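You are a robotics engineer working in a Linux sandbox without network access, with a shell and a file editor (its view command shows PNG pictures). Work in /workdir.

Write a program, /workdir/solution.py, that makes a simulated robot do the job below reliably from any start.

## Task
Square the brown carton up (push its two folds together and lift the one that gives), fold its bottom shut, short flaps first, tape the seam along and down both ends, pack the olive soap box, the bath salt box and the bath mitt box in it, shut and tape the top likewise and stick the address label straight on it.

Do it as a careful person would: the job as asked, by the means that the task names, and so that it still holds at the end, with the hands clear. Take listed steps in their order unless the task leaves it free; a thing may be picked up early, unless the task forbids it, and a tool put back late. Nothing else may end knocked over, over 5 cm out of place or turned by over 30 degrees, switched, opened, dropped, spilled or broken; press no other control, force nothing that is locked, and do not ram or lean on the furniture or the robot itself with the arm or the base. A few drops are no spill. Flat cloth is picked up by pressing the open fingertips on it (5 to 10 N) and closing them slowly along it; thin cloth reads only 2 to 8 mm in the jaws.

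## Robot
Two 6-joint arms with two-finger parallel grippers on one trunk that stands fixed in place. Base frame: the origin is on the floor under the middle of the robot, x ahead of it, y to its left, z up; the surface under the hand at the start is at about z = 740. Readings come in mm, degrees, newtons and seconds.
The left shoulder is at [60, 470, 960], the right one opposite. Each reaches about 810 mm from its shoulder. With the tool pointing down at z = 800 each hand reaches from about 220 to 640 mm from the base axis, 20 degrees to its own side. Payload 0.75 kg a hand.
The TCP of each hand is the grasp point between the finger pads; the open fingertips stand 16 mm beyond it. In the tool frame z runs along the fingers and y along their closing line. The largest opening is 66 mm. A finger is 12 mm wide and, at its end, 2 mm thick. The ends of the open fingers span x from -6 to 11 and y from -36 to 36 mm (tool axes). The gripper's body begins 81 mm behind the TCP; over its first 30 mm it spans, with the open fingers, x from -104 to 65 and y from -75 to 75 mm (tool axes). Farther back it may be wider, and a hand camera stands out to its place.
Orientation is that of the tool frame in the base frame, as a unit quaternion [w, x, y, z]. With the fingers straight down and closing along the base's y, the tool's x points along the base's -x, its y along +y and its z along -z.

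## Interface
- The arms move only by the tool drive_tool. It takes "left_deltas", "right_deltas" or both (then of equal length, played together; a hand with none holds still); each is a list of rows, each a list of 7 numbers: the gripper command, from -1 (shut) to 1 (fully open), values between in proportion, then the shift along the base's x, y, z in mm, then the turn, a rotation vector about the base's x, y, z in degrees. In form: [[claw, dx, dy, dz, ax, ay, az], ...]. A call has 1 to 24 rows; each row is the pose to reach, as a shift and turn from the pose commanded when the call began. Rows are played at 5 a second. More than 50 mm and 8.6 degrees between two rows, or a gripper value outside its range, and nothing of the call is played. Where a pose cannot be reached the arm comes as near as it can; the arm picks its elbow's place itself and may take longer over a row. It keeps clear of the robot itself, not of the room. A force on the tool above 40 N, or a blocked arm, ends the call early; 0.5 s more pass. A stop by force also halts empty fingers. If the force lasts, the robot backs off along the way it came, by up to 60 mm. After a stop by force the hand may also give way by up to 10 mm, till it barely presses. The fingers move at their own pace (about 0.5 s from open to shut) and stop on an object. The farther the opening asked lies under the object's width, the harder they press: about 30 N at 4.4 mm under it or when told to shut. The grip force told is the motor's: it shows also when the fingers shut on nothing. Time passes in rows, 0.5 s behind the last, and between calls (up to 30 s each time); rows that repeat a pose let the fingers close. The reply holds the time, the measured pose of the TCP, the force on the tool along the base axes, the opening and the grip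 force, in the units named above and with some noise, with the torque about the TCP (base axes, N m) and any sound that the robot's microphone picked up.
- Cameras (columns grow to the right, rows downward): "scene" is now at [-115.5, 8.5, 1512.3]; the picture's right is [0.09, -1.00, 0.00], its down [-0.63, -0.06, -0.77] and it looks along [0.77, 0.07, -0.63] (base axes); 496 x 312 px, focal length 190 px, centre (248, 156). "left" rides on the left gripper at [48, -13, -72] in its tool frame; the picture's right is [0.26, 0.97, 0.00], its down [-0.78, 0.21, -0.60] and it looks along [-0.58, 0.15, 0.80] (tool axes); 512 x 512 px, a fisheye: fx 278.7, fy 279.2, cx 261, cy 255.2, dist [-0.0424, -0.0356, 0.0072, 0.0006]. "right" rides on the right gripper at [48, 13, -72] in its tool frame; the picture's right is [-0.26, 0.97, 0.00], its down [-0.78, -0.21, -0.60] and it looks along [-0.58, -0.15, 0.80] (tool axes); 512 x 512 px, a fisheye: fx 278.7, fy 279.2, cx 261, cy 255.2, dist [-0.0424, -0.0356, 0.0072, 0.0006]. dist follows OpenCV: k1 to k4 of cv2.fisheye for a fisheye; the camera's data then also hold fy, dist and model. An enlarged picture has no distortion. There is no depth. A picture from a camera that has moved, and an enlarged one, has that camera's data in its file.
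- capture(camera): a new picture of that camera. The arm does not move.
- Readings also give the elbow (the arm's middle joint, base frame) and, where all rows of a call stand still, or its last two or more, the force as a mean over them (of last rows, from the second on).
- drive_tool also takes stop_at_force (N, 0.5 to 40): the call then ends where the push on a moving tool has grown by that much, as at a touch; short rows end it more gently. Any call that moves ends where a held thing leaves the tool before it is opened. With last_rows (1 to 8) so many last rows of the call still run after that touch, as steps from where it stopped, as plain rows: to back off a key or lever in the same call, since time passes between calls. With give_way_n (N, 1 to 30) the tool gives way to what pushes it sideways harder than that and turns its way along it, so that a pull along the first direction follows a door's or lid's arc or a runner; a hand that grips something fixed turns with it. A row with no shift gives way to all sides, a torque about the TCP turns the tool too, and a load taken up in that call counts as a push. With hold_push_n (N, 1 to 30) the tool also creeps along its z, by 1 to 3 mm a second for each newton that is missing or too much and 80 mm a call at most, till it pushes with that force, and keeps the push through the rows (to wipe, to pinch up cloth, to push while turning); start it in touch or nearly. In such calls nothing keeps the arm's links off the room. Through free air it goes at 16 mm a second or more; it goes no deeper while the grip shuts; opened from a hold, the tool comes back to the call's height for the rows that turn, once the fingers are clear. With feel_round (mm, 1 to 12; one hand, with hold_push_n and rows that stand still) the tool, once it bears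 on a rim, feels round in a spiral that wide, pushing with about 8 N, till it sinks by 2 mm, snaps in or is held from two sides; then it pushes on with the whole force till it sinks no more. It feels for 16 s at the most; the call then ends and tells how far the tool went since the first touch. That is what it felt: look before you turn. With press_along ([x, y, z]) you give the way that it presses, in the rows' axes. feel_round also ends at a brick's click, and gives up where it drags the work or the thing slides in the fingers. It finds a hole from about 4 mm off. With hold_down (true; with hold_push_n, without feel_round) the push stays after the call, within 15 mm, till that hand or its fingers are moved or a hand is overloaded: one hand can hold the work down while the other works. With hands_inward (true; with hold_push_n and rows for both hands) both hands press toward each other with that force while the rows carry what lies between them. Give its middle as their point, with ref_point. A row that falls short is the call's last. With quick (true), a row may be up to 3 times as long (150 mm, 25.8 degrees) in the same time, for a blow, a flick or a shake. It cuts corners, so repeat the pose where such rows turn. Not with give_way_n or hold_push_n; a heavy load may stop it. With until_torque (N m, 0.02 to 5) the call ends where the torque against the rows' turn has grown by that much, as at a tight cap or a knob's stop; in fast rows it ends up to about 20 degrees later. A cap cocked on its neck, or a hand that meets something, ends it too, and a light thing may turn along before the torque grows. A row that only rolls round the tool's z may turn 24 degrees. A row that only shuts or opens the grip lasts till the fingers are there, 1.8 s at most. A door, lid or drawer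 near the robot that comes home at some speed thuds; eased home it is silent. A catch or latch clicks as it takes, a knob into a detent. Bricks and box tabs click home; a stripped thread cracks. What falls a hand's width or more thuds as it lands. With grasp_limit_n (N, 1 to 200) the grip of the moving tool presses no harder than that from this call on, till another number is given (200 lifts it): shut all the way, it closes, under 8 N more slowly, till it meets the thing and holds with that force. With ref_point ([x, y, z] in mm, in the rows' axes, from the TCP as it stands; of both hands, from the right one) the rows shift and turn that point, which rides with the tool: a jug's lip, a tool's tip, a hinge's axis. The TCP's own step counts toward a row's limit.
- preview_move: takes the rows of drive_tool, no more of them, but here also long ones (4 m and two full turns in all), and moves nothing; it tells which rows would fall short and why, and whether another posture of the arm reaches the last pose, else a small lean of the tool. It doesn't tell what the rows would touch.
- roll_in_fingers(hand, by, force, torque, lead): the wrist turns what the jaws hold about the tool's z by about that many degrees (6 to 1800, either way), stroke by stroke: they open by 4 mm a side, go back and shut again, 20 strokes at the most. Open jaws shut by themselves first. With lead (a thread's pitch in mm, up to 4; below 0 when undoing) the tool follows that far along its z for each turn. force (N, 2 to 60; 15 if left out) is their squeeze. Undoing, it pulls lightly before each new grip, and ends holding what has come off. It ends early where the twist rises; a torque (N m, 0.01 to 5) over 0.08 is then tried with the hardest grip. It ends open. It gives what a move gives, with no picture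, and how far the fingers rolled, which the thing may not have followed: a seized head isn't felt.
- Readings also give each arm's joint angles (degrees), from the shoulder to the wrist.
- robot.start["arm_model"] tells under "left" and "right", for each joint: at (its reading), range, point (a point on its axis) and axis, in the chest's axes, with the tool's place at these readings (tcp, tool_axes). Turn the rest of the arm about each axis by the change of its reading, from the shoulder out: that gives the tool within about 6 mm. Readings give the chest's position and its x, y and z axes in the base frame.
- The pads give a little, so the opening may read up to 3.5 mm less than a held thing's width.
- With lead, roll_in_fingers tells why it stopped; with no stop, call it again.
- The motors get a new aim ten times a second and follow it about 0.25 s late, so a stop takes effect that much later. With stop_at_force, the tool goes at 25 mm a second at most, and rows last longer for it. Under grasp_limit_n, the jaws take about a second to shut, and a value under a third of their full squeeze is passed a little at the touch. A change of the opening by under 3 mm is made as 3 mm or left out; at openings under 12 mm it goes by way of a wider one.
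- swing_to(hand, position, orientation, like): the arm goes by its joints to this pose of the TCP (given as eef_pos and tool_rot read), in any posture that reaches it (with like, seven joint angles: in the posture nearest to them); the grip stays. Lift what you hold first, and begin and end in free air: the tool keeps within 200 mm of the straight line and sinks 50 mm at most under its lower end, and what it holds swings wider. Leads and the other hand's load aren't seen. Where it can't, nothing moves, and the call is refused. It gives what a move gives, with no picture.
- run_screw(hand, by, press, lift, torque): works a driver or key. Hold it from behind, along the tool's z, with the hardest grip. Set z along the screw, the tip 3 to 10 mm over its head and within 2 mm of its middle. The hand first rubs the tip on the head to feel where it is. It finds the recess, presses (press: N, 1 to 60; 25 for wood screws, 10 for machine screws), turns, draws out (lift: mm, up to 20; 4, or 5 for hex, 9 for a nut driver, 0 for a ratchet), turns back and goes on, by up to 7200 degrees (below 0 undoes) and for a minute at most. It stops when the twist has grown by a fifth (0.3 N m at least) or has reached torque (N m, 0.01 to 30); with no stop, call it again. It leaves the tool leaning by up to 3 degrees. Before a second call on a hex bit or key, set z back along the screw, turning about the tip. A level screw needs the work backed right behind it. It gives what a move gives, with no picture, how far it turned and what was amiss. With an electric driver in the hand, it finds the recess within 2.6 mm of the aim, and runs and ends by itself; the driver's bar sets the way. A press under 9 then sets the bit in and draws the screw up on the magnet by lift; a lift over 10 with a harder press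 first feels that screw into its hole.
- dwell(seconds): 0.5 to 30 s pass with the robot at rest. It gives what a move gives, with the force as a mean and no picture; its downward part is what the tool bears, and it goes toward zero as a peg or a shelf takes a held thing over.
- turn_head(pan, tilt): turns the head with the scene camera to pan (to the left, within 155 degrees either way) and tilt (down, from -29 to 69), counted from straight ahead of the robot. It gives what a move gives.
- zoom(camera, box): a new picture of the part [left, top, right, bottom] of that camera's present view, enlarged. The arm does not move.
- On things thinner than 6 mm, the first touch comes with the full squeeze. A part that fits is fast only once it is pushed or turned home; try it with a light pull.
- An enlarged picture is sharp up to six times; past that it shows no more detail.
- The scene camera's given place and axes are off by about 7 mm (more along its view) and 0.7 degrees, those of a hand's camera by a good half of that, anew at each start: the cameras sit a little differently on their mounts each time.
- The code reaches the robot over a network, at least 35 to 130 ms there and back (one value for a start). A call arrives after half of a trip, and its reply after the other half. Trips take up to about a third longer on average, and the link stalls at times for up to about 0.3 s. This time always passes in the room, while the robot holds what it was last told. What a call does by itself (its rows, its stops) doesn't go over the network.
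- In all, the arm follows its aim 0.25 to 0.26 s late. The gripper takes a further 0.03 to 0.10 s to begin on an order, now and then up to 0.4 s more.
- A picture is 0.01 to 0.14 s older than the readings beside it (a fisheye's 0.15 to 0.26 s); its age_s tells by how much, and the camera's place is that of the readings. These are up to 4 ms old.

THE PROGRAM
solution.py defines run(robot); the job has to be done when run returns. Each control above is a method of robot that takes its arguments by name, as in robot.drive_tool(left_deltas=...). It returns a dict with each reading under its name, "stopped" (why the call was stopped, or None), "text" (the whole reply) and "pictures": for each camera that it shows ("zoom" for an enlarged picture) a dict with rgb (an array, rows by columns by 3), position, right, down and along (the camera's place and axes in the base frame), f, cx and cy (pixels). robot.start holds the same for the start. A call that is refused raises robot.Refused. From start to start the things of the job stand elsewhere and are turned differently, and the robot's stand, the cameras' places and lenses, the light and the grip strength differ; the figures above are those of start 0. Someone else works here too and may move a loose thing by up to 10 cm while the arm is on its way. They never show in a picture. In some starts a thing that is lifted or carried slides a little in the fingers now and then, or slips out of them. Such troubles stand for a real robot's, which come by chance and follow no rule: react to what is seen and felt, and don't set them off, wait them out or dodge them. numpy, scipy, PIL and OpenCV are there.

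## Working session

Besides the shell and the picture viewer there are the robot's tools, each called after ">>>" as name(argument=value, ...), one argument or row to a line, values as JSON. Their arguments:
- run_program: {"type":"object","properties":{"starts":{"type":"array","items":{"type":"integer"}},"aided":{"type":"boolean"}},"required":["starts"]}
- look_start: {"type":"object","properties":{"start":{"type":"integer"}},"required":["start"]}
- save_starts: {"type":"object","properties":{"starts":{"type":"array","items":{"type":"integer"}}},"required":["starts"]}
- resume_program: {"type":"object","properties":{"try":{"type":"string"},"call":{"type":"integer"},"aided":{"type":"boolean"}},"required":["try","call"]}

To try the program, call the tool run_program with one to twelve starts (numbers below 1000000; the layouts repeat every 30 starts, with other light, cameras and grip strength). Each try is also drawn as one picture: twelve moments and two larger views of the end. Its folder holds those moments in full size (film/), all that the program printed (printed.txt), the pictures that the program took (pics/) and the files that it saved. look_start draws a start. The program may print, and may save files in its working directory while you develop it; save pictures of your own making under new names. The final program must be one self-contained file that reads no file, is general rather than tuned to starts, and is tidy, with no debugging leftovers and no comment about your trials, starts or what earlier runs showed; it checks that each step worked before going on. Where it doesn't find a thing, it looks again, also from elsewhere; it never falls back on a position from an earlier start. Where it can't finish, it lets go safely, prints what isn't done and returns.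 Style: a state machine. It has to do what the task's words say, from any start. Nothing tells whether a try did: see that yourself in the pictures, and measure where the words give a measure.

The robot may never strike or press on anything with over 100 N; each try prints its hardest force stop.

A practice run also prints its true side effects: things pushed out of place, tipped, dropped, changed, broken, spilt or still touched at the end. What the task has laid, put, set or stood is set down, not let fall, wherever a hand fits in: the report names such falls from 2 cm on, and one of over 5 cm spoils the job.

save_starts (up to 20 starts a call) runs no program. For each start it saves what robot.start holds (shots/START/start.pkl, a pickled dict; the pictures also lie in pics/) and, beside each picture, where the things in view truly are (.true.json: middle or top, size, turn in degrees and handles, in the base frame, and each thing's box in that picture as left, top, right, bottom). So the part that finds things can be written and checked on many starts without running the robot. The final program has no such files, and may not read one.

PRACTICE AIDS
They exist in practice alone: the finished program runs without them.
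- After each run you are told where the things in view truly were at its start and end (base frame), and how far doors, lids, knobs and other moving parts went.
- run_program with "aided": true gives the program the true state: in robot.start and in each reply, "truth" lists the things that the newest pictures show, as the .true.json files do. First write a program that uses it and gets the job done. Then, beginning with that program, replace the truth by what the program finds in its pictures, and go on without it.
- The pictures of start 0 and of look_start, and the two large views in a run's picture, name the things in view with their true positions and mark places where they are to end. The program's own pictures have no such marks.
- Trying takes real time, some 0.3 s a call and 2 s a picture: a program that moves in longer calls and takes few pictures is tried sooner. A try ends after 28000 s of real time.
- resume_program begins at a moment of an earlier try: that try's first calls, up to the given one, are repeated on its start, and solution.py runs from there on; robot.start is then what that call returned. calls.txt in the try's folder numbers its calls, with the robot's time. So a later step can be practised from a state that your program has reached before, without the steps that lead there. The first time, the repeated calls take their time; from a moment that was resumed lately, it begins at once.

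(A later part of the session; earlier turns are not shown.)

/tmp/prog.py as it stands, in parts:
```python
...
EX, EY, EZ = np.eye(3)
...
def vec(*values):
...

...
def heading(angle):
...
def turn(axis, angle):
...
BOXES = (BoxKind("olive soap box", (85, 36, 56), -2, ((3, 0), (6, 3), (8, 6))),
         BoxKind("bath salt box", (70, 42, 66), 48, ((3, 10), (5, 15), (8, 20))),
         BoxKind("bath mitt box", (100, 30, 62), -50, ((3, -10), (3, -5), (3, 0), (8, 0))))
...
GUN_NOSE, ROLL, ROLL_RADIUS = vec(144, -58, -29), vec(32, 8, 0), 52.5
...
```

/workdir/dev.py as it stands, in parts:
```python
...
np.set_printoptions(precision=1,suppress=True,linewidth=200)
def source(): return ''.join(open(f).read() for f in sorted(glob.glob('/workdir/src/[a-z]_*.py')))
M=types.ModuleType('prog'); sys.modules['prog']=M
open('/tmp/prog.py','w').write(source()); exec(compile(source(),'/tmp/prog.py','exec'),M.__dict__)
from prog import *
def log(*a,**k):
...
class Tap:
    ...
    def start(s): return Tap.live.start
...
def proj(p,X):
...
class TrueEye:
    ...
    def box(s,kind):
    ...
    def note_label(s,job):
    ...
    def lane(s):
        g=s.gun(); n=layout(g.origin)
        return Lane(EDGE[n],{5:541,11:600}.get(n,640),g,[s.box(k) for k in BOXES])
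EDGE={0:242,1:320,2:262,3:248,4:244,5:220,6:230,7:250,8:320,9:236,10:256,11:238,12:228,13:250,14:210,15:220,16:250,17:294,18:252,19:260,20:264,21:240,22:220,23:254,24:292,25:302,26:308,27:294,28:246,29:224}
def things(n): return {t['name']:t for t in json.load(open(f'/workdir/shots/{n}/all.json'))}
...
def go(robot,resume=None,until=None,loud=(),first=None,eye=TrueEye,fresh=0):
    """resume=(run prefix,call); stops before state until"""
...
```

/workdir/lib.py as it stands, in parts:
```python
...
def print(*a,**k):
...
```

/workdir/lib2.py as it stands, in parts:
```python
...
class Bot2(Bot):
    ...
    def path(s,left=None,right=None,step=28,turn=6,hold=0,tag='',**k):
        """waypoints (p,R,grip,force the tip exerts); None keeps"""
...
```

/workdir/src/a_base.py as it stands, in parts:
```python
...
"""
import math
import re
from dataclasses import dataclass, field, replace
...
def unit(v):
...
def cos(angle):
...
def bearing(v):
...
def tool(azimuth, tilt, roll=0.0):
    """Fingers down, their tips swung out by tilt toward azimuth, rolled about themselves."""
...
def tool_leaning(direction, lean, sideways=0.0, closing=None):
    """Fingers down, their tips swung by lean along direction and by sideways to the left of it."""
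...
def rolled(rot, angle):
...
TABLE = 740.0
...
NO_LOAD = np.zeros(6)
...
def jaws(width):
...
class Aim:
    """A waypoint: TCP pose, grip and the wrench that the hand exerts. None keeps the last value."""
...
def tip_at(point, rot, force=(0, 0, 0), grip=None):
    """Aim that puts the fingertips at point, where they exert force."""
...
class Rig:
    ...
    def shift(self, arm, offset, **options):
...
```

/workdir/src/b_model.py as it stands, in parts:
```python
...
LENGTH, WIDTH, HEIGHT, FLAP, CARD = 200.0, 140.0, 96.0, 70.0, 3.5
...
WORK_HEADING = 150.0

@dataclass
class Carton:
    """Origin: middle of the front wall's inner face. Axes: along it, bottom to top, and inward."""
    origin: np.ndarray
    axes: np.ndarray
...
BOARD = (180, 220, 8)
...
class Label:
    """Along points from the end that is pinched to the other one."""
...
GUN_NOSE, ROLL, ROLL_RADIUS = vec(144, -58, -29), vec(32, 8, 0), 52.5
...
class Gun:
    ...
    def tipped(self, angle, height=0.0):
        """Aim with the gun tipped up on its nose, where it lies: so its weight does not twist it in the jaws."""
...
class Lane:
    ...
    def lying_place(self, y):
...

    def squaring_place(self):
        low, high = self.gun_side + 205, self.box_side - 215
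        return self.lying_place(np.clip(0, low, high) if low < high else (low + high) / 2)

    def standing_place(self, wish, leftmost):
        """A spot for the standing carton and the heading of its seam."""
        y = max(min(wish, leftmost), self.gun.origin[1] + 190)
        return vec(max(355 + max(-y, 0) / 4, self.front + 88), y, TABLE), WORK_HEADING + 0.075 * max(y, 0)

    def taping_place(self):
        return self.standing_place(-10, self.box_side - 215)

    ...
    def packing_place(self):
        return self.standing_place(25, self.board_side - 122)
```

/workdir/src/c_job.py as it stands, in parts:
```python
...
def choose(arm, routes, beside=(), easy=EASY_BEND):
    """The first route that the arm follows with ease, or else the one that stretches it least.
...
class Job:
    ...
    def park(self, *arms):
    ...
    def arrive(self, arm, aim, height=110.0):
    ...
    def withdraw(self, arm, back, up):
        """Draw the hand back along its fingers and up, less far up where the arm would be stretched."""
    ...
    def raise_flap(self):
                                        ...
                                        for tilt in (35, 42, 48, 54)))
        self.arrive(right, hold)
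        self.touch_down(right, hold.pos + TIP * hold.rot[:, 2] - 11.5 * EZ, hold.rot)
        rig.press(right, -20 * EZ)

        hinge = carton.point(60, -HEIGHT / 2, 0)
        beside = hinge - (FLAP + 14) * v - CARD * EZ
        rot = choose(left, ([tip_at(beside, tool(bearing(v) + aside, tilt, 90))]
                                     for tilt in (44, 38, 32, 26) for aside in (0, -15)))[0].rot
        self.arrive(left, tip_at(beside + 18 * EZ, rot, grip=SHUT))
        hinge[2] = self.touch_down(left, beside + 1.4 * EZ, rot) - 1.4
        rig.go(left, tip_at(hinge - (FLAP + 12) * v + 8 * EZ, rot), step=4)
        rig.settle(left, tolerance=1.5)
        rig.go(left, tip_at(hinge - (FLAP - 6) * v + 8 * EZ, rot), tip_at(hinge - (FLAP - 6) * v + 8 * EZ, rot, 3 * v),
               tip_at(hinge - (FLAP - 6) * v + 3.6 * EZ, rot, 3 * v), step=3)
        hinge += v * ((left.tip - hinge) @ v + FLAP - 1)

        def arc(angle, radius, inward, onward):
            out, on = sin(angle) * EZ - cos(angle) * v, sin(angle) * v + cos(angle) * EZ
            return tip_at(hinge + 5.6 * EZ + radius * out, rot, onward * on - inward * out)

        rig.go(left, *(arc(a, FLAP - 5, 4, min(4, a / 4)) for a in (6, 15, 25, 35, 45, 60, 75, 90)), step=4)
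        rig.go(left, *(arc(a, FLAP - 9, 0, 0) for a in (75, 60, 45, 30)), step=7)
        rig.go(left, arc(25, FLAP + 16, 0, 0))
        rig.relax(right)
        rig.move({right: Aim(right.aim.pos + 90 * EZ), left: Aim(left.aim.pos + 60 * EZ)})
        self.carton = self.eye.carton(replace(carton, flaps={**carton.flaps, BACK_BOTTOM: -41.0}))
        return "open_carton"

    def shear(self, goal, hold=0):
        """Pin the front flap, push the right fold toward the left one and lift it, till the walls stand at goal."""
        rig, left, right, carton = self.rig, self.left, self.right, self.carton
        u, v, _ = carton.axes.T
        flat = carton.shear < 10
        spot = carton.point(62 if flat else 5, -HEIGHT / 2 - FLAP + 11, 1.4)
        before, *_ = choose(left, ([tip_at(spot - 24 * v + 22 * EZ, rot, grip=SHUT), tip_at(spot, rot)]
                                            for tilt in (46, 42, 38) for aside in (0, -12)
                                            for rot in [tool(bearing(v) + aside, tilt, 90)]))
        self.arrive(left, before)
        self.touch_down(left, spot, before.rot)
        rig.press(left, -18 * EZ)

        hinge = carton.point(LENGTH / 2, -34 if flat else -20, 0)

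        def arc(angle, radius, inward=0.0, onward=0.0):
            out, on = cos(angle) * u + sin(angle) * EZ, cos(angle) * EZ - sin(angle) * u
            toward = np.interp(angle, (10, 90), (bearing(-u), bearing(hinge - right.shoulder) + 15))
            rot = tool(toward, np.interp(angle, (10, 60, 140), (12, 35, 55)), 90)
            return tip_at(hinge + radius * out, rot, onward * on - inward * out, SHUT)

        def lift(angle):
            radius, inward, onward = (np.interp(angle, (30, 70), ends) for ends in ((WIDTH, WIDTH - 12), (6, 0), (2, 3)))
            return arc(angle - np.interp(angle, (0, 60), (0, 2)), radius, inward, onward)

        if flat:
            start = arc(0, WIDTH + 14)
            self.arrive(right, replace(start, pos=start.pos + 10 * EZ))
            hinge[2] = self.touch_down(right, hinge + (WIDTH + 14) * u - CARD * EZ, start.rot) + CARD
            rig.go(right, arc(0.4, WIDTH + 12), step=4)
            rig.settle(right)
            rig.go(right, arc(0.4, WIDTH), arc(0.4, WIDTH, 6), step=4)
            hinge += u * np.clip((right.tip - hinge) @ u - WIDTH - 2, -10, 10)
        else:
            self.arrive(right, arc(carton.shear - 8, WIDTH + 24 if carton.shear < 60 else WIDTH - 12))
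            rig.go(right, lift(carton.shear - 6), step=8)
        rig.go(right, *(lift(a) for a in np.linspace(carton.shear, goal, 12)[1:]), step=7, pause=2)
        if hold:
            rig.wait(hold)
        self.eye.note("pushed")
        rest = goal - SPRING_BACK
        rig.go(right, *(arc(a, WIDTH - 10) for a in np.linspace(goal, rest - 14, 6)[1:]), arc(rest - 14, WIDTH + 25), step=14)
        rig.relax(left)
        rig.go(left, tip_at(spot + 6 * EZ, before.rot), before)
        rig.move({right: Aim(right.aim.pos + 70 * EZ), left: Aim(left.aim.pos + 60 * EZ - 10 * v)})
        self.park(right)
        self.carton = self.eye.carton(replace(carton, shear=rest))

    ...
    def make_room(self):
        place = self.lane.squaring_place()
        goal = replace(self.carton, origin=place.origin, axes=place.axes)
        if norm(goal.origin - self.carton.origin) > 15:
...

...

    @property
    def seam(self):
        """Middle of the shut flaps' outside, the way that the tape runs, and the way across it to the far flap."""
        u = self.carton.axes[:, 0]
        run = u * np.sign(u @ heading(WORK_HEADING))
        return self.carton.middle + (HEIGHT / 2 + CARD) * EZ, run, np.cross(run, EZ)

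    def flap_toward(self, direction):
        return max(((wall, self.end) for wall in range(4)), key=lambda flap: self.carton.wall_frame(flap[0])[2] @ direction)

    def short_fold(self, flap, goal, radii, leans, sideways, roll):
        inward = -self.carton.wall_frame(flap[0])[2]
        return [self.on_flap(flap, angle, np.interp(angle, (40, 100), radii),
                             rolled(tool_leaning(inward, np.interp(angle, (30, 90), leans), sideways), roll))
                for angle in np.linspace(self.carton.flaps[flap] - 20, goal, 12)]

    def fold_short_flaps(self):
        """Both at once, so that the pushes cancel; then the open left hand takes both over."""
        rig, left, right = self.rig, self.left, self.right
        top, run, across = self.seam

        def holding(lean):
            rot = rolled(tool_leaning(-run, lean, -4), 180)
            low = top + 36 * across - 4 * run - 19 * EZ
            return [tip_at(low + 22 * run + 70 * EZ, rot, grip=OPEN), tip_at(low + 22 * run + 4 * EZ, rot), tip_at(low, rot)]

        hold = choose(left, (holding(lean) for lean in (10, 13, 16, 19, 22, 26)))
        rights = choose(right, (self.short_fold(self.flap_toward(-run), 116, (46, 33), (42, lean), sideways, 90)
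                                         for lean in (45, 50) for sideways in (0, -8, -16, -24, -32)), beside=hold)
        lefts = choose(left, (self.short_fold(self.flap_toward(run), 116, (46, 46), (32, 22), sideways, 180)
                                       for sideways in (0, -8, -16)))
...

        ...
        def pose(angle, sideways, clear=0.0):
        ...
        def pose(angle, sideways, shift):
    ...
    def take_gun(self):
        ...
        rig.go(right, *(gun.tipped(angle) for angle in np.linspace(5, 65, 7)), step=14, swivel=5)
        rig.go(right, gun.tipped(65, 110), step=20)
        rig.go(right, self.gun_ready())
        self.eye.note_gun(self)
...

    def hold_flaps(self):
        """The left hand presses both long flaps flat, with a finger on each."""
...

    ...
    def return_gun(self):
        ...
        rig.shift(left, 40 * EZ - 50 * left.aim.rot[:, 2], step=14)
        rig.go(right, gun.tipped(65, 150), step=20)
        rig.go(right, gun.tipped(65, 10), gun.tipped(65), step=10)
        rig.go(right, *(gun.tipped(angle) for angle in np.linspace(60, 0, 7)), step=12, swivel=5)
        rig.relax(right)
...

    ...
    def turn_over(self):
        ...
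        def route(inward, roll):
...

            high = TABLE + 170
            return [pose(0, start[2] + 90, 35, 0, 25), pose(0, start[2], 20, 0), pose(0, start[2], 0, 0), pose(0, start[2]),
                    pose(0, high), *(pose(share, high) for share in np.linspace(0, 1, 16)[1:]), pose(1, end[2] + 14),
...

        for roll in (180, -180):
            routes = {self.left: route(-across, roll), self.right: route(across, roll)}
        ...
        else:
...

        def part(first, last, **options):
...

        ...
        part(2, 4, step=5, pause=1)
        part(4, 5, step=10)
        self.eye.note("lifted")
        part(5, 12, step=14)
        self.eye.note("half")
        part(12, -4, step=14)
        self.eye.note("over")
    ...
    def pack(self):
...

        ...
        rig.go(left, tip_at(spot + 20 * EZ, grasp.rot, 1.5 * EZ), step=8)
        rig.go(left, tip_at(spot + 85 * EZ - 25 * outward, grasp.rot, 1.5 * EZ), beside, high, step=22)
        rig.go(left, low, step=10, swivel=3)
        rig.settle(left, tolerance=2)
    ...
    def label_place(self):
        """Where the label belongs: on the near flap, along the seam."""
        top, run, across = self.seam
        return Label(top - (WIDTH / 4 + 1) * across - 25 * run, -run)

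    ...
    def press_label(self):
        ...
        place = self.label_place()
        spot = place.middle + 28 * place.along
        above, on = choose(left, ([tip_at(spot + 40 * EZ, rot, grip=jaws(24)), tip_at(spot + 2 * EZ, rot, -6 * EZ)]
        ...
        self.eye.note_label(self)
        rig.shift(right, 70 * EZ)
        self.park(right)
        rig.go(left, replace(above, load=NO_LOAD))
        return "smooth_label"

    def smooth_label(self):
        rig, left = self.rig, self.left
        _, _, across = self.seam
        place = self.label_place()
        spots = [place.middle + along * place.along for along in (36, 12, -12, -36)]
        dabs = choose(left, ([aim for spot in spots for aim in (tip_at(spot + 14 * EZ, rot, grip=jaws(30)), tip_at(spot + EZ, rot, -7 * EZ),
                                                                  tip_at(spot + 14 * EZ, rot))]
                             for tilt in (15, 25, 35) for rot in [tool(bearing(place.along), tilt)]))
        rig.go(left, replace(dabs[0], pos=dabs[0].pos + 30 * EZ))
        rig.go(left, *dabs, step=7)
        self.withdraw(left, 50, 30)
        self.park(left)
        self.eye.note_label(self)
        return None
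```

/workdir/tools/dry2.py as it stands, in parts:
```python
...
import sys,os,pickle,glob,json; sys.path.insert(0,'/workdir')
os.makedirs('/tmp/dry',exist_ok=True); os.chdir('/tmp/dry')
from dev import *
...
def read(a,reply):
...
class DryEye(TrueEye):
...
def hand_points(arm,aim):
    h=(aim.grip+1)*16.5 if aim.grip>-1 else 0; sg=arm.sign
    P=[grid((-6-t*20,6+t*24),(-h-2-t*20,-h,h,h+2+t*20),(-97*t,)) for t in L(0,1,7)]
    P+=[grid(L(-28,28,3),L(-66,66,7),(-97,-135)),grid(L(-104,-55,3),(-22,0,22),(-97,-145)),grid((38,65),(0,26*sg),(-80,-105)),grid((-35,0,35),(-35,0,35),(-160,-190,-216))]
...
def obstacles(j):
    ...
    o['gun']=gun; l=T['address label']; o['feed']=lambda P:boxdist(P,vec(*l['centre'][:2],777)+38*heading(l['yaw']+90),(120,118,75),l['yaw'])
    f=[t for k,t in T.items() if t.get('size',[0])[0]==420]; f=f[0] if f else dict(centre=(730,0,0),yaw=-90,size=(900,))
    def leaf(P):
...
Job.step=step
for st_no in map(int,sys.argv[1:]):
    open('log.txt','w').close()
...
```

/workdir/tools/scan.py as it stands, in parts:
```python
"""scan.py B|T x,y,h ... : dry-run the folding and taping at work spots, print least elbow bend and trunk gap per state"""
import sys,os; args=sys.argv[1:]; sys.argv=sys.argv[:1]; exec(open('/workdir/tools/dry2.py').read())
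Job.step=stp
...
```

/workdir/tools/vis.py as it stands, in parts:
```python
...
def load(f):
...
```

```bash
cd /workdir && python3 - <<'E'
p='tools/dry2.py'; s=open(p).read()
i=s.index("for st_no in")
s=s[:i]+s[i:].replace("L=open(","Z=open(").replace("join(L)","join(Z)").replace("in L if","in Z if")
s=s.replace("os.makedirs('/tmp/dry',exist_ok=True); os.chdir('/tmp/dry')","import tempfile; os.chdir(tempfile.mkdtemp())")
open(p,'w').write(s)
p='dev.py'; s=open(p).read()
s=s.replace("open('/tmp/prog.py','w').write(source()); exec","exec")
s=s.replace("def source():","open('/tmp/prog.py','w').write(''.join(open(f).read() for f in sorted(glob.glob('/workdir/src/[a-z]_*.py'))))\ndef source():")
open(p,'w').write(s)
E
cat > tools/dryall.sh <<'E'
#!/bin/bash
cd /workdir; OMP_NUM_THREADS=1 python3 tools/dry2.py $(seq 0 14) > /tmp/d1 & OMP_NUM_THREADS=1 python3 tools/dry2.py $(seq 15 29) > /tmp/d2; wait; cat /tmp/d1 /tmp/d2 | sed 's/== None @[0-9]*//' | cut -c1-260
E
chmod +x tools/dryall.sh; time tools/dryall.sh
```

```text
0   slide_flat r46;  open_carton gap5 r>gun8;  square gap5;  turn_over r>gun-5;  fold_short_flaps r>gun8;  smooth_label l20;
1 == fold_short_flaps @246  take_gun G>leaf-62;  return_gun G>leaf-62;  pack l>leaf-22;  pack l>leaf-5;  Trouble("the work is out of the right arm's reach") ['step:632', 'fold_short_flaps:878', 'choose:605'];
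2 == turn_over @150  open_carton gap5;  square gap5;  Trouble('the carton cannot be turned over where it stands') ['step:632', 'turn_over:1088'];
3 == turn_over @140  open_carton gap5;  square gap5;  Trouble('the carton cannot be turned over where it stands') ['step:632', 'turn_over:1088'];
4   open_carton gap5;  square gap5;  take_gun G>leaf-23;  return_gun G>leaf-23;  turn_over r>gun-5;  fold_short_flaps r>gun8;  take_gun G>leaf-23;  return_gun G>leaf-23;  press_label l47;  smooth_label l33;
5 == raise_flap @15  slide_flat C>leaf-1;  slide_flat C>leaf-1;  Trouble("the work is out of the left arm's reach") ['step:632', 'raise_flap:715', 'choose:605'];
6 == turn_over @150  open_carton gap5 r>gun7;  square gap5;  take_gun gap4;  return_gun gap4;  Trouble('the carton cannot be turned over where it stands') ['step:632', 'turn_over:1088'];
7   open_carton gap5;  square gap5;  take_gun r>carton9 G>leaf-26;  return_gun G>leaf-26 r>carton10;  turn_over r>gun-5;  fold_short_flaps r>gun8;  take_gun G>leaf-26;  return_gun G>leaf-26;
8 == turn_over @150  take_gun G>feed4 G>leaf-10;  return_gun G>feed4 G>leaf-10;  Trouble('the carton cannot be turned over where it stands') ['step:632', 'turn_over:1088'];
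9   open_carton gap5;  square gap5;  turn_over l>soap-1;  press_label l44;  smooth_label l25;
10 == pack @171  open_carton gap5 r>gun9;  square gap5;  turn_over r>gun-5;  Trouble('the left arm cannot reach [398. 361. 939.]') ['step:632', 'pack:1155', 'go:379', 'move:346', 'advance:68', 'advance:248'];
11   open_carton gap5;  square gap5;  turn_over l>salt7 l>mitt-10;  press_label l47;  smooth_label l33;
12 == turn_over @150  open_carton gap5;  square gap5;  Trouble('the carton cannot be turned over where it stands') ['step:632', 'turn_over:1088'];
13 == turn_over @150  open_carton gap5;  square gap5;  Trouble('the carton cannot be turned over where it stands') ['step:632', 'turn_over:1088'];
14 == turn_over @150  open_carton gap5 r>gun8;  square gap5;  Trouble('the carton cannot be turned over where it stands') ['step:632', 'turn_over:1088'];
15 == turn_over @150  open_carton gap5;  square gap5;  Trouble('the carton cannot be turned over where it stands') ['step:632', 'turn_over:1088'];
16 == turn_over @140  open_carton gap5;  square gap5;  Trouble('the carton cannot be turned over where it stands') ['step:632', 'turn_over:1088'];
17   open_carton gap5;  square gap5;  take_gun G>leaf-25;  return_gun G>leaf-25;  turn_over r>gun1;  pack l>leaf-27;  pack l>leaf-4;  fold_short_flaps r44;  take_gun G>leaf-25;  return_gun G>leaf-25;  smooth_label l38;
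18 == turn_over @150  open_carton gap5;  square gap5;  take_gun r>carton9 G>leaf3;  return_gun G>leaf3 r>carton6;  Trouble('the carton cannot be turned over where it stands') ['step:632', 'turn_over:1088'];
19 == turn_over @150  open_carton gap5;  square gap5;  take_gun G>leaf-3;  return_gun G>leaf-3;  Trouble('the carton cannot be turned over where it stands') ['step:632', 'turn_over:1088'];
20 == turn_over @150  open_carton gap5;  square gap5;  take_gun G>leaf-3;  return_gun G>leaf-3;  Trouble('the carton cannot be turned over where it stands') ['step:632', 'turn_over:1088'];
21 == pack @171  open_carton gap5;  square gap5;  return_gun r>carton10;  turn_over r>gun-5;  Trouble('the left arm cannot reach [382. 363. 943.]') ['step:632', 'pack:1155', 'go:379', 'move:346', 'advance:68', 'advance:248'];
22 == turn_over @150  open_carton gap5;  square gap5;  take_gun G>leaf7;  return_gun G>leaf7;  Trouble('the carton cannot be turned over where it stands') ['step:632', 'turn_over:1088'];
23 == turn_over @139  open_carton gap5 r>gun2;  square gap5;  Trouble('the carton cannot be turned over where it stands') ['step:632', 'turn_over:1088'];
24 == fold_short_flaps @245  open_carton gap5;  square gap5;  take_gun r52 G>leaf-38;  cut_tape r52;  return_gun r52 G>leaf-38;  turn_over r>gun1;  pack l>leaf-2;  Trouble("the work is out of the right arm's reach") ['step:632', 'fold_short_flaps:878', 'choose
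25 == smooth_label @321  open_carton gap7;  square gap5;  take_gun G>leaf-38;  return_gun G>leaf-38;  turn_over l>soap-10 l>salt6;  take_gun G>leaf-38;  return_gun G>leaf-38;  press_label l37;  Trouble('the left arm cannot reach [422. -56. 895.]') ['step:632',
26 == fold_short_flaps @246  open_carton gap4;  square gap4;  take_gun G>leaf-60;  return_gun G>leaf-60;  pack l>leaf-22;  Trouble("the work is out of the right arm's reach") ['step:632', 'fold_short_flaps:878', 'choose:605'];
27 == fold_short_flaps @246  open_carton gap5;  square gap5;  take_gun r49 G>leaf-58;  tape_first_end r55;  cut_tape r52;  return_gun r38 G>leaf-58;  Trouble("the work is out of the right arm's reach") ['step:632', 'fold_short_flaps:878', 'choose:605'];
28 == turn_over @150  open_carton gap5;  square gap5;  take_gun G>leaf-0;  return_gun G>leaf-0;  Trouble('the carton cannot be turned over where it stands') ['step:632', 'turn_over:1088'];
29 == turn_over @150  open_carton gap5 r>gun2;  square gap5;  Trouble('the carton cannot be turned over where it stands') ['step:632', 'turn_over:1088'];
real	0m46.800s
user	1m22.020s
sys	0m5.332s
```

```bash
cd /workdir && cat > /tmp/col.py <<'E'
import sys,json,pickle,os; sys.path.insert(0,'/workdir'); os.chdir('/tmp')
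from dev import *
import cv2
rows={}
for n in range(30):
    p=pickle.load(open(f'/workdir/shots/{n}/start.pkl','rb'))['pictures']['scene']; T=things(n); im=cv2.blur(p['rgb'].astype(np.float32),(1,1))+1
    def at(P):
        uv=np.round(proj(p,np.array(P))).astype(int); ok=(uv[:,0]>=0)&(uv[:,0]<496)&(uv[:,1]>=0)&(uv[:,1]<312); uv=uv[ok]; return np.median(im[uv[:,1],uv[:,0]],0) if len(uv) else np.full(3,np.nan)
    tab=at([(EDGE[n]+25,y,740) for y in range(-450,450,10)])
    def f(c): r=np.log(c/tab); return r[0]-r[1],r[2]-r[1],r[1]
    k=np.linspace(-.35,.35,7); rows.setdefault('table_abs',[]).append((np.log(tab[0]/tab[1]),np.log(tab[2]/tab[1]),np.log(tab[1]/255)))
    c=T['brown carton inside']; rows.setdefault('carton',[]).append(f(at([vec(*c['top'][:2],750)+(45+i*200,j*150,0) for i in k for j in k])))
    for b in BOXES:
        t=T[b.name]; rows.setdefault(b.name,[]).append(f(at([vec(*t['centre'][:2],t['foot_top_z'][1])+turn(EZ,t['yaw'])@(i*t['size'][0],j*t['size'][1],0) for i in k for j in (-.33,.33)])))
    g=T['red tape gun']; G=turn(EZ,g['yaw']); o=vec(*g['centre'])
    rows.setdefault('handle',[]).append(f(at([o+G@(x,-18,15) for x in range(-140,-50,10)])))
    rows.setdefault('roll',[]).append(f(at([o+G@(ROLL+45*heading(a)+25*EZ) for a in range(0,360,30)])))
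    rows.setdefault('far table',[]).append(f(at([(x,y,740) for x in (750,800) for y in (-450,-400,-350,450,500)])))
    rows.setdefault('trunk',[]).append(f(at([(100,y,805) for y in range(-200,200,50)])))
    l=T['address label']; rows.setdefault('label',[]).append(f(at([vec(*l['centre'])+turn(EZ,l['yaw'])@(26*i,j*100,0) for i in (-1,1) for j in k])))
    st=pickle.load(open(f'/workdir/shots/{n}/start.pkl','rb')); rows.setdefault('hand',[]).append(f(at([vec(*st['right_eef_pos'])+(0,y,100) for y in range(-50,51,10)])))
np.set_printoptions(precision=2)
for k,v in rows.items(): print(f'{k:16}',*(np.nanpercentile(np.array(v),q,axis=0) for q in (5,25,50,75,95)))
E
python3 /tmp/col.py 2>&1 | grep -v Warn
```

```text
table_abs        [-0.09 -0.19 -0.77] [-0.08 -0.12 -0.67] [-0.06 -0.09 -0.64] [-0.03 -0.07 -0.53] [ 0.03 -0.05 -0.39]
carton           [ 0.17 -0.29 -0.14] [ 0.28 -0.28 -0.1 ] [ 0.3  -0.27 -0.08] [ 0.3  -0.26 -0.02] [ 0.31 -0.17  0.06]
olive soap box   [-0.55 -0.5  -0.33] [-0.46 -0.44 -0.1 ] [-0.38 -0.4   0.07] [-0.18 -0.3   0.15] [-0.07 -0.05  0.23]
bath salt box    [ 0.15 -0.06 -0.49] [ 0.3   0.06 -0.14] [0.41 0.16 0.02] [0.47 0.18 0.19] [0.61 0.26 0.25]
bath mitt box    [-0.46  0.13 -0.82] [-0.31  0.29 -0.55] [-0.21  0.46 -0.48] [-0.08  0.54 -0.24] [0.08 0.62 0.1 ]
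handle           [ 0.28 -0.12 -1.2 ] [ 0.64 -0.07 -1.03] [ 0.89 -0.06 -0.81] [ 1.07 -0.01 -0.52] [ 1.15  0.03 -0.2 ]
roll             [ 0.21 -0.6  -0.87] [ 0.49 -0.56 -0.73] [ 0.56 -0.45 -0.52] [ 0.78 -0.27 -0.3 ] [ 0.91 -0.1  -0.2 ]
far table        [-0.07 -0.03 -1.04] [-0.01 -0.01 -0.74] [-0.   -0.   -0.07] [ 0.03  0.04 -0.  ] [0.11 0.1  0.07]
trunk            [ 0.    0.04 -0.69] [ 0.06  0.06 -0.63] [ 0.08  0.07 -0.58] [ 0.09  0.08 -0.53] [ 0.1   0.16 -0.4 ]
label            [-0.03 -0.01 -0.95] [ 0.04  0.04 -0.48] [ 0.06  0.05 -0.12] [0.08 0.07 0.28] [0.1  0.14 0.47]
hand             [ 0.02 -0.16 -1.96] [ 0.09 -0.1  -1.71] [ 0.12 -0.05 -1.51] [ 0.15  0.01 -1.36] [ 0.22  0.08 -0.99]
```

```bash
cd /workdir && cat > /tmp/leaf.py <<'E'
import sys,json,pickle,os; sys.path.insert(0,'/workdir'); os.chdir('/tmp')
from dev import *
import cv2
out={}; ims=[]
for n in range(30):
    p=pickle.load(open(f'/workdir/shots/{n}/start.pkl','rb'))['pictures']['scene']
    X,Y=np.meshgrid(np.arange(180,1000,4.),np.arange(600,-600,-4.),indexing='ij')
    uv=(proj(p,np.stack([X,Y,X*0+740],-1))-.5).astype(np.float32); im=cv2.remap(p['rgb'],uv[...,0],uv[...,1],cv2.INTER_LINEAR).astype(float)+1
    tab=np.median(im[(X>EDGE[n]+10)&(X<EDGE[n]+35)&(abs(Y)<450)],0); r=np.log(im/tab)
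    w=((r[...,1]>0.2)&(r[...,0]-r[...,1]>0.02)&(r[...,0]-r[...,1]<0.16)&(r[...,2]-r[...,1]>-0.1)&(X>500)&(abs(Y-50)<380)).astype(np.uint8)
    w=cv2.morphologyEx(w,cv2.MORPH_OPEN,np.ones((2,5),np.uint8))
    first=np.array([X[np.argmax(w[:,j]),0] if w[:,j].any() else 2000 for j in range(w.shape[1])]); m=first<np.percentile(first[first<2000],20)+30
    ys=Y[0][m]; out[n]=(np.percentile(first[m],10),ys.min(),ys.max()); print(n,out[n],EDGE[n],end=' | ')
    v=im.astype(np.uint8)[::-1,:,::-1].copy(); v[w[::-1]>0]=(255,0,255); ims.append(v)
cv2.imwrite('/workdir/v/a.png',np.vstack([np.hstack(ims[i:i+5]) for i in range(0,30,5)]))
json.dump({k:list(map(float,v)) for k,v in out.items()},open('/workdir/v/leaf.json','w'))
E
python3 /tmp/leaf.py | sed 's/np.float64//g'
```

```text
0 ((676.0), (152.0), (412.0)) 242 | 1 ((804.0), (80.0), (292.0)) 320 | 2 ((680.0), (-244.0), (184.0)) 262 | 3 ((716.0), (-44.0), (172.0)) 248 | 4 ((720.0), (88.0), (208.0)) 244 | 5 ((548.0), (-88.0), (340.0)) 220 | 6 ((648.0), (-260.0), (168.0)) 230 | 7 ((728.0), (116.0), (352.0)) 250 | 8 ((764.0), (-300.0), (16.0)) 320 | 9 ((664.0), (-152.0), (92.0)) 236 | 10 ((697.6), (144.0), (360.0)) 256 | 11 ((588.0), (-120.0), (272.0)) 238 | 12 ((682.0), (-236.0), (184.0)) 228 | 13 ((680.0), (-288.0), (140.0)) 250 | 14 ((664.0), (128.0), (288.0)) 210 | Traceback (most recent call last):
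  File "/tmp/leaf.py", line 12, in <module>
    first=np.array([X[np.argmax(w[:,j]),0] if w[:,j].any() else 2000 for j in range(w.shape[1])]); m=first<np.percentile(first[first<2000],20)+30
                                                                                                           ~~~~~~~~~~~~~^^^^^^^^^^^^^^^^^^^^^^
    return _quantile_unchecked(
        a, q, axis, out, overwrite_input, method, keepdims, weights)
    return _ureduce(a,
                    func=_quantile_ureduce_func,
    ...<5 lines>...
                    overwrite_input=overwrite_input,
                    method=method)
    r = func(a, **kwargs)
    result = _quantile(arr,
                       quantiles=q,
    ...<2 lines>...
                       out=out,
                       weights=wgt)
    previous = arr[previous_indexes]
               ~~~^^^^^^^^^^^^^^^^^^
IndexError: index 0 is out of bounds for axis 0 with size 0
```

View /workdir/v/a.png

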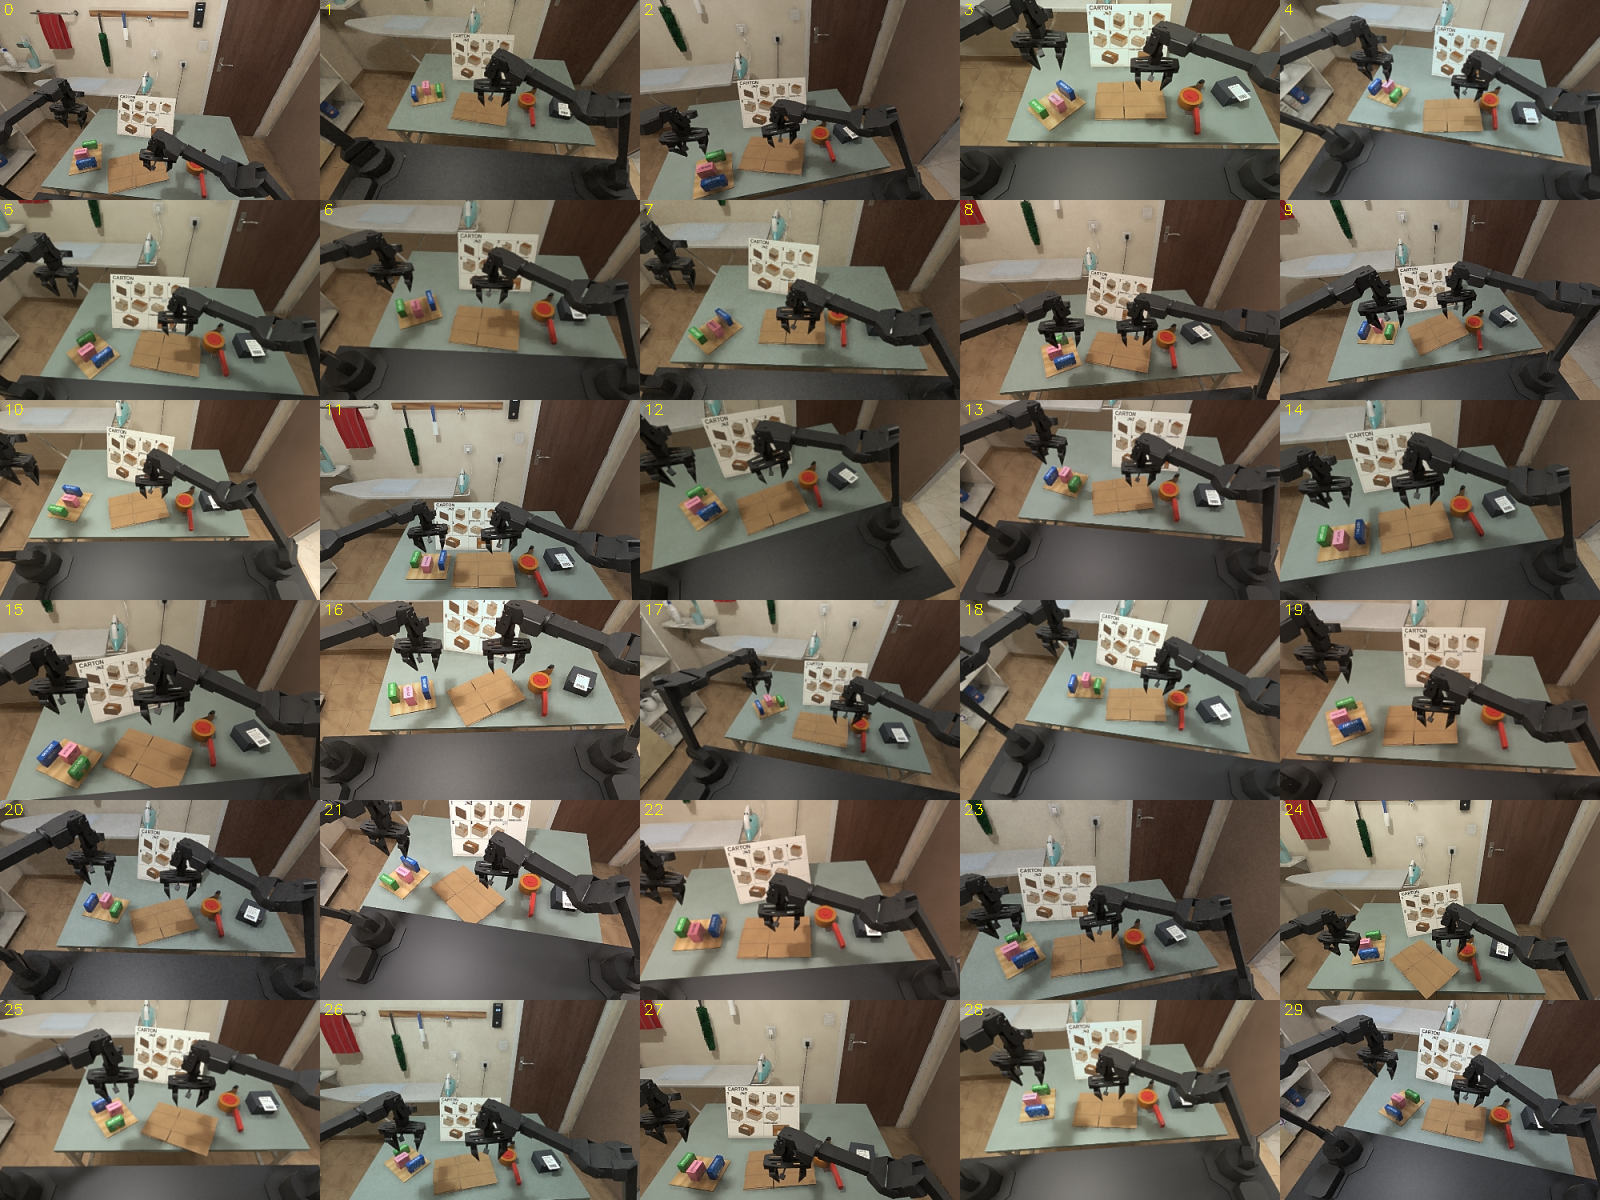

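```bash
cd /workdir && python3 - <<'E'
p='src/b_model.py'; s=open(p).read()
i=s.index("    @property\n    def board_side"); j=s.index("    def squaring_place")
s=s[:i]+'''    @property
    def board(self):
        """Points round the board that the boxes stand on."""
        return outline(np.mean([box.top for box in self.boxes], axis=0), self.boxes[0].yaw, BOARD)

    def flat_place(self):
        """Where the flat carton lies free, with room for a finger beside its right fold, and within reach."""
        gun = self.gun
        roll = gun.origin + (ROLL + ROLL_RADIUS * np.array([heading(a) for a in range(0, 360, 10)])) @ gun.axes.T
        handle = outline(gun.origin + gun.axes @ vec(-94, -18, 0), bearing(gun.axes[:, 0]), (118, 22))
        things = np.vstack([self.board, roll, handle])

        def cost(place):
            x, y, yaw = place
            local = (things - (x, y, 0)) @ turn(EZ, yaw)
            beyond = np.abs(local[:, :2] - (WIDTH / 2, 0)) - ((LENGTH + WIDTH) / 2, HEIGHT / 2 + FLAP)
            finger = np.hypot(local[:, 0] - LENGTH / 2 - WIDTH - 18, local[:, 1] + 34).min()
            far = x + HEIGHT / 2 + FLAP + max(-100 * cos(yaw), 240 * cos(yaw))
            lacking = vec(14 - beyond.max(axis=1).min(), 42 - finger, far + 8 - self.back, self.front + 142 - x - 60 * cos(yaw))
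            return np.sum(np.maximum(lacking, 0) ** 2) + ((x - 450) / 4) ** 2 + ((yaw + 90) / 1.5) ** 2 + ((y - 40) / 25) ** 2

        x, y, yaw = min(itertools.product(range(410, 491, 10), range(-60, 280, 6), (-98, -94, -90, -86, -82)), key=cost)
        return Carton(vec(x, y, TABLE + CARD), turn(EZ, yaw))

'''+s[j:]
s=s.replace('''        return self.lying_place(np.clip(0, low, high) if low < high else (low + high) / 2)
''','''        x = min(max(450, self.front + 142), self.back - 126)
        return vec(x, np.clip(0, low, high) if low < high else (low + high) / 2, TABLE + CARD)
''')
s=s.replace('''        y = max(min(wish, leftmost), self.gun.origin[1] + 190)
        return vec(max(355 + max(-y, 0) / 4, self.front + 88), y, TABLE), WORK_HEADING + 0.075 * max(y, 0)
''','''        x = max(360, self.front + 86)
        y = max(min(wish - (x - 360) / 2, leftmost), self.gun.origin[1] + 192)
        return vec(x, y, TABLE), WORK_HEADING + 0.06 * max(y, 0)
''')
s=s.replace("self.standing_place(-10, self.box_side - 215)","self.standing_place(-5, self.box_side - 200)").replace("self.board_side - 122","self.board[:, 1].min() - 122")
s=s.replace('''

@dataclass
class Lane:''','''

def outline(middle, yaw, size):
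    """Points round a level rectangle."""
    steps = np.linspace(-0.5, 0.5, 15)
    edges = np.array([point for end in (-0.5, 0.5) for step in steps for point in ((end, step), (step, end))])
    return middle + (edges * size[:2]) @ turn(EZ, yaw)[:, :2].T


@dataclass
class Lane:''')
open(p,'w').write(s)
p='src/a_base.py'; s=open(p).read(); s=s.replace("import math\n","import itertools\nimport math\n"); open(p,'w').write(s)

p='src/c_job.py'; s=open(p).read()
s=s.replace("place = self.lane.squaring_place()\n        goal = replace(self.carton, origin=place.origin, axes=place.axes)","goal = replace(self.carton, origin=self.lane.squaring_place(), axes=turn(EZ, -90))")
s=s.replace("for tilt in (44, 38, 32, 26) for aside in (0, -15)))","for tilt in (44, 38, 32) for aside in (0, -15, -30)))")
s=s.replace("for tilt in (46, 42, 38) for aside in (0, -12)","for aside in (0, -12, -25, -38) for tilt in (46, 42, 38)")
s=s.replace("left: Aim(left.aim.pos + 60 * EZ - 10 * v)","left: Aim(left.aim.pos + 60 * EZ)")
s=s.replace("np.interp(angle, (10, 60, 140), (12, 35, 55))","np.interp(angle, (2, 12, 60, 140), (7, 12, 35, 55))")
s=s.replace("start = arc(0, WIDTH + 14)","start = arc(0, WIDTH + 13)").replace("hinge + (WIDTH + 14) * u - CARD * EZ","hinge + (WIDTH + 13) * u - CARD * EZ")
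# short flaps
s=s.replace("def short_fold(self, flap, goal, radii, leans, sideways, roll):","def short_fold(self, flap, goal, radii, leans, sideways, roll, shift=0.0):")
s=s.replace("(30, 90), leans), sideways), roll))","(30, 90), leans), sideways), roll), shift=shift)")
old=s[s.index("        rights = choose("):s.index("        lefts = choose(")]
s=s.replace(old,'''        rights = choose(right, (self.short_fold(self.flap_toward(-run), 116, (46, 33), leans, sideways, 90, -aside * across)
                                for sideways, aside in ((0, 0), (-8, 0), (-16, 0), (-24, 10), (-32, 20), (-40, 25))
                                for leans in ((42, 45), (36, 45), (42, 50))), beside=hold)
''')
# turn over
old=s[s.index("            high = TABLE + 170\n"):s.index("        for roll in (180, -180):")]
s=s.replace(old,'''            high, steep = TABLE + 170, 26
            return [pose(0, start[2] + 90, 28, 0, steep), pose(0, start[2], 18, 0, steep), pose(0, start[2], 0, 0, steep),
                    pose(0, start[2], dip=steep), pose(0, start[2] + 20, dip=steep),
                    *(pose(share, high) for share in np.linspace(0, 1, 16)), pose(1, end[2] + 14, dip=steep),
                    pose(1, end[2], dip=steep), pose(1, end[2], 0, 0, steep), pose(1, end[2] + 5, 20, 0, steep),
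                    pose(1, end[2] + 110, 28, 0, steep)]

''')
s=s.replace("part(4, 5, step=10)","part(4, 6, step=10, swivel=3)").replace("part(5, 12, step=14)","part(6, 13, step=14)").replace("part(12, -4, step=14)","part(13, -4, step=14)")
# pack path
s=s.replace('''        rig.go(left, tip_at(spot + 85 * EZ - 25 * outward, grasp.rot, 1.5 * EZ), beside, high, step=22)
''','''        lifted = tip_at(spot + 85 * EZ - 25 * outward, grasp.rot, 1.5 * EZ)
        midway = (lifted.pos + beside.pos) / 2 + 25 * EZ
        rig.go(left, lifted, Aim(midway, tool(bearing(midway - left.shoulder), 20)), beside, high, step=22)
''')
# gun lift
s=s.replace("        rig.go(right, gun.tipped(65, 110), step=20)\n","        rig.go(right, gun.tipped(65, 25), self.gun_lifted(), step=20)\n")
s=s.replace("        rig.go(right, gun.tipped(65, 150), step=20)\n        rig.go(right, gun.tipped(65, 10), gun.tipped(65), step=10)\n","        rig.go(right, self.gun_lifted(), step=20)\n        rig.go(right, gun.tipped(65, 25), gun.tipped(65), step=10)\n")
s=s.replace('''    def hold_flaps(self):''','''    def gun_lifted(self):
        aim = self.gun.tipped(65, 110)
        homeward = unit((self.right.shoulder - aim.pos) * (1, 1, 0))
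        return choose(self.right, ([replace(aim, pos=aim.pos + inward * homeward)] for inward in (0, 15, 30, 45)), easy=64)[0]

    def hold_flaps(self):''')
# label
s=s.replace("        return Label(top - (WIDTH / 4 + 1) * across - 25 * run, -run)","        return Label(top - (WIDTH / 4 + 1) * across + np.clip(top[0] - 380, -28, 28) * run, -run)")
s=s.replace("spot = place.middle + 28 * place.along","spot = place.middle + 22 * place.along + 8 * across")
old=s[s.index("        rig.shift(right, 70 * EZ)\n        self.park(right)\n        rig.go(left, replace(above"):]
s=s.replace(old,'''        rig.shift(right, 70 * EZ)
        rig.go(left, replace(above, load=NO_LOAD))
        self.park(left)
        return "smooth_label"

    def smooth_label(self):
        rig, right = self.rig, self.right
        place = self.label_place()
        spots = [place.middle + along * place.along for along in (-36, -12, 12, 36)]
        closing = np.cross(EZ, place.along)
        dabs = choose(right, ([tip_at(spot + height * EZ, rot, -force * EZ, jaws(30)) for spot in spots for height, force in ((14, 0), (1, 7), (14, 0))]
                              for tilt, roll in ((0, 0), (0, 180), (6, 0)) for rot in [rolled(tool_leaning(closing, tilt), roll)]))
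        self.arrive(right, dabs[0], 60)
        rig.go(right, *dabs, step=7)
        self.withdraw(right, 50, 30)
        self.park(right)
        self.eye.note_label(self)
        return None
''')
open(p,'w').write(s)
p='dev.py'; s=open(p).read(); s=s.replace("{5:541,11:600}.get(n,640)","{5:545,11:595}.get(n,EDGE[n]+425)"); open(p,'w').write(s)
p='tools/dry2.py'; s=open(p).read()
s=s.replace("dict(centre=(730,0,0),yaw=-90,size=(900,))","dict(centre=(j.lane.back+96 if j.lane else 800,0,0),yaw=-90,size=(900,))").replace("(-h-2-t*20,-h,h,h+2+t*20)","(-h-2-t*32,-h,h,h+2+t*32)")
open(p,'w').write(s)
E
tools/dryall.sh
```

```text
0   raise_flap r>table6;  fold_short_flaps r>gun8;
1 
2 
3 
4   fold_short_flaps r>gun8;
5 == raise_flap @15  slide_flat C>leaf4;  slide_flat C>leaf4;  Trouble("the work is out of the left arm's reach") ['step:652', 'raise_flap:735', 'choose:625'];
6   take_gun gap4;  return_gun gap4;  take_gun gap4;  return_gun gap4;
7   take_gun r>carton10;  fold_short_flaps r>gun8;  take_gun r>carton9;  return_gun r>carton10;
8   take_gun G>feed4;  return_gun G>feed4;  turn_over l>mitt4;  take_gun G>feed4;  return_gun G>feed4;
9 
10   open_carton r>gun10;  fold_short_flaps r>gun8;
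11   open_carton r>gun10;  turn_over l>mitt4;
12 
13 
14   open_carton r>gun9;
15 == take_label @315  take_gun G>leaf3;  return_gun G>leaf3;  take_gun G>leaf3;  return_gun G>leaf3;  Trouble('the label is out of reach') ['step:652', 'take_label:1222'];
16 
17   pack l>salt9;
18   open_carton r>gun-12;  return_gun r>carton8;  fold_short_flaps r>gun8;
19 
20 
21 == take_label @315  tape_last_end r53;  fold_short_flaps r>gun8;  Trouble('the label is out of reach') ['step:652', 'take_label:1222'];
22 == take_label @315  fold_short_flaps r>gun8;  Trouble('the label is out of reach') ['step:652', 'take_label:1222'];
23   open_carton r>gun3;
24   take_gun r54;  tape_last_end r53;  cut_tape r54;  pack l>salt8;  fold_short_flaps r>gun1;
25 
26 
27   take_gun r53;  tape_last_end r53;  cut_tape r53;  fold_short_flaps r>gun1;
28 
29 == raise_flap @15  Trouble("the work is out of the left arm's reach") ['step:652', 'raise_flap:735', 'choose:625'];
```

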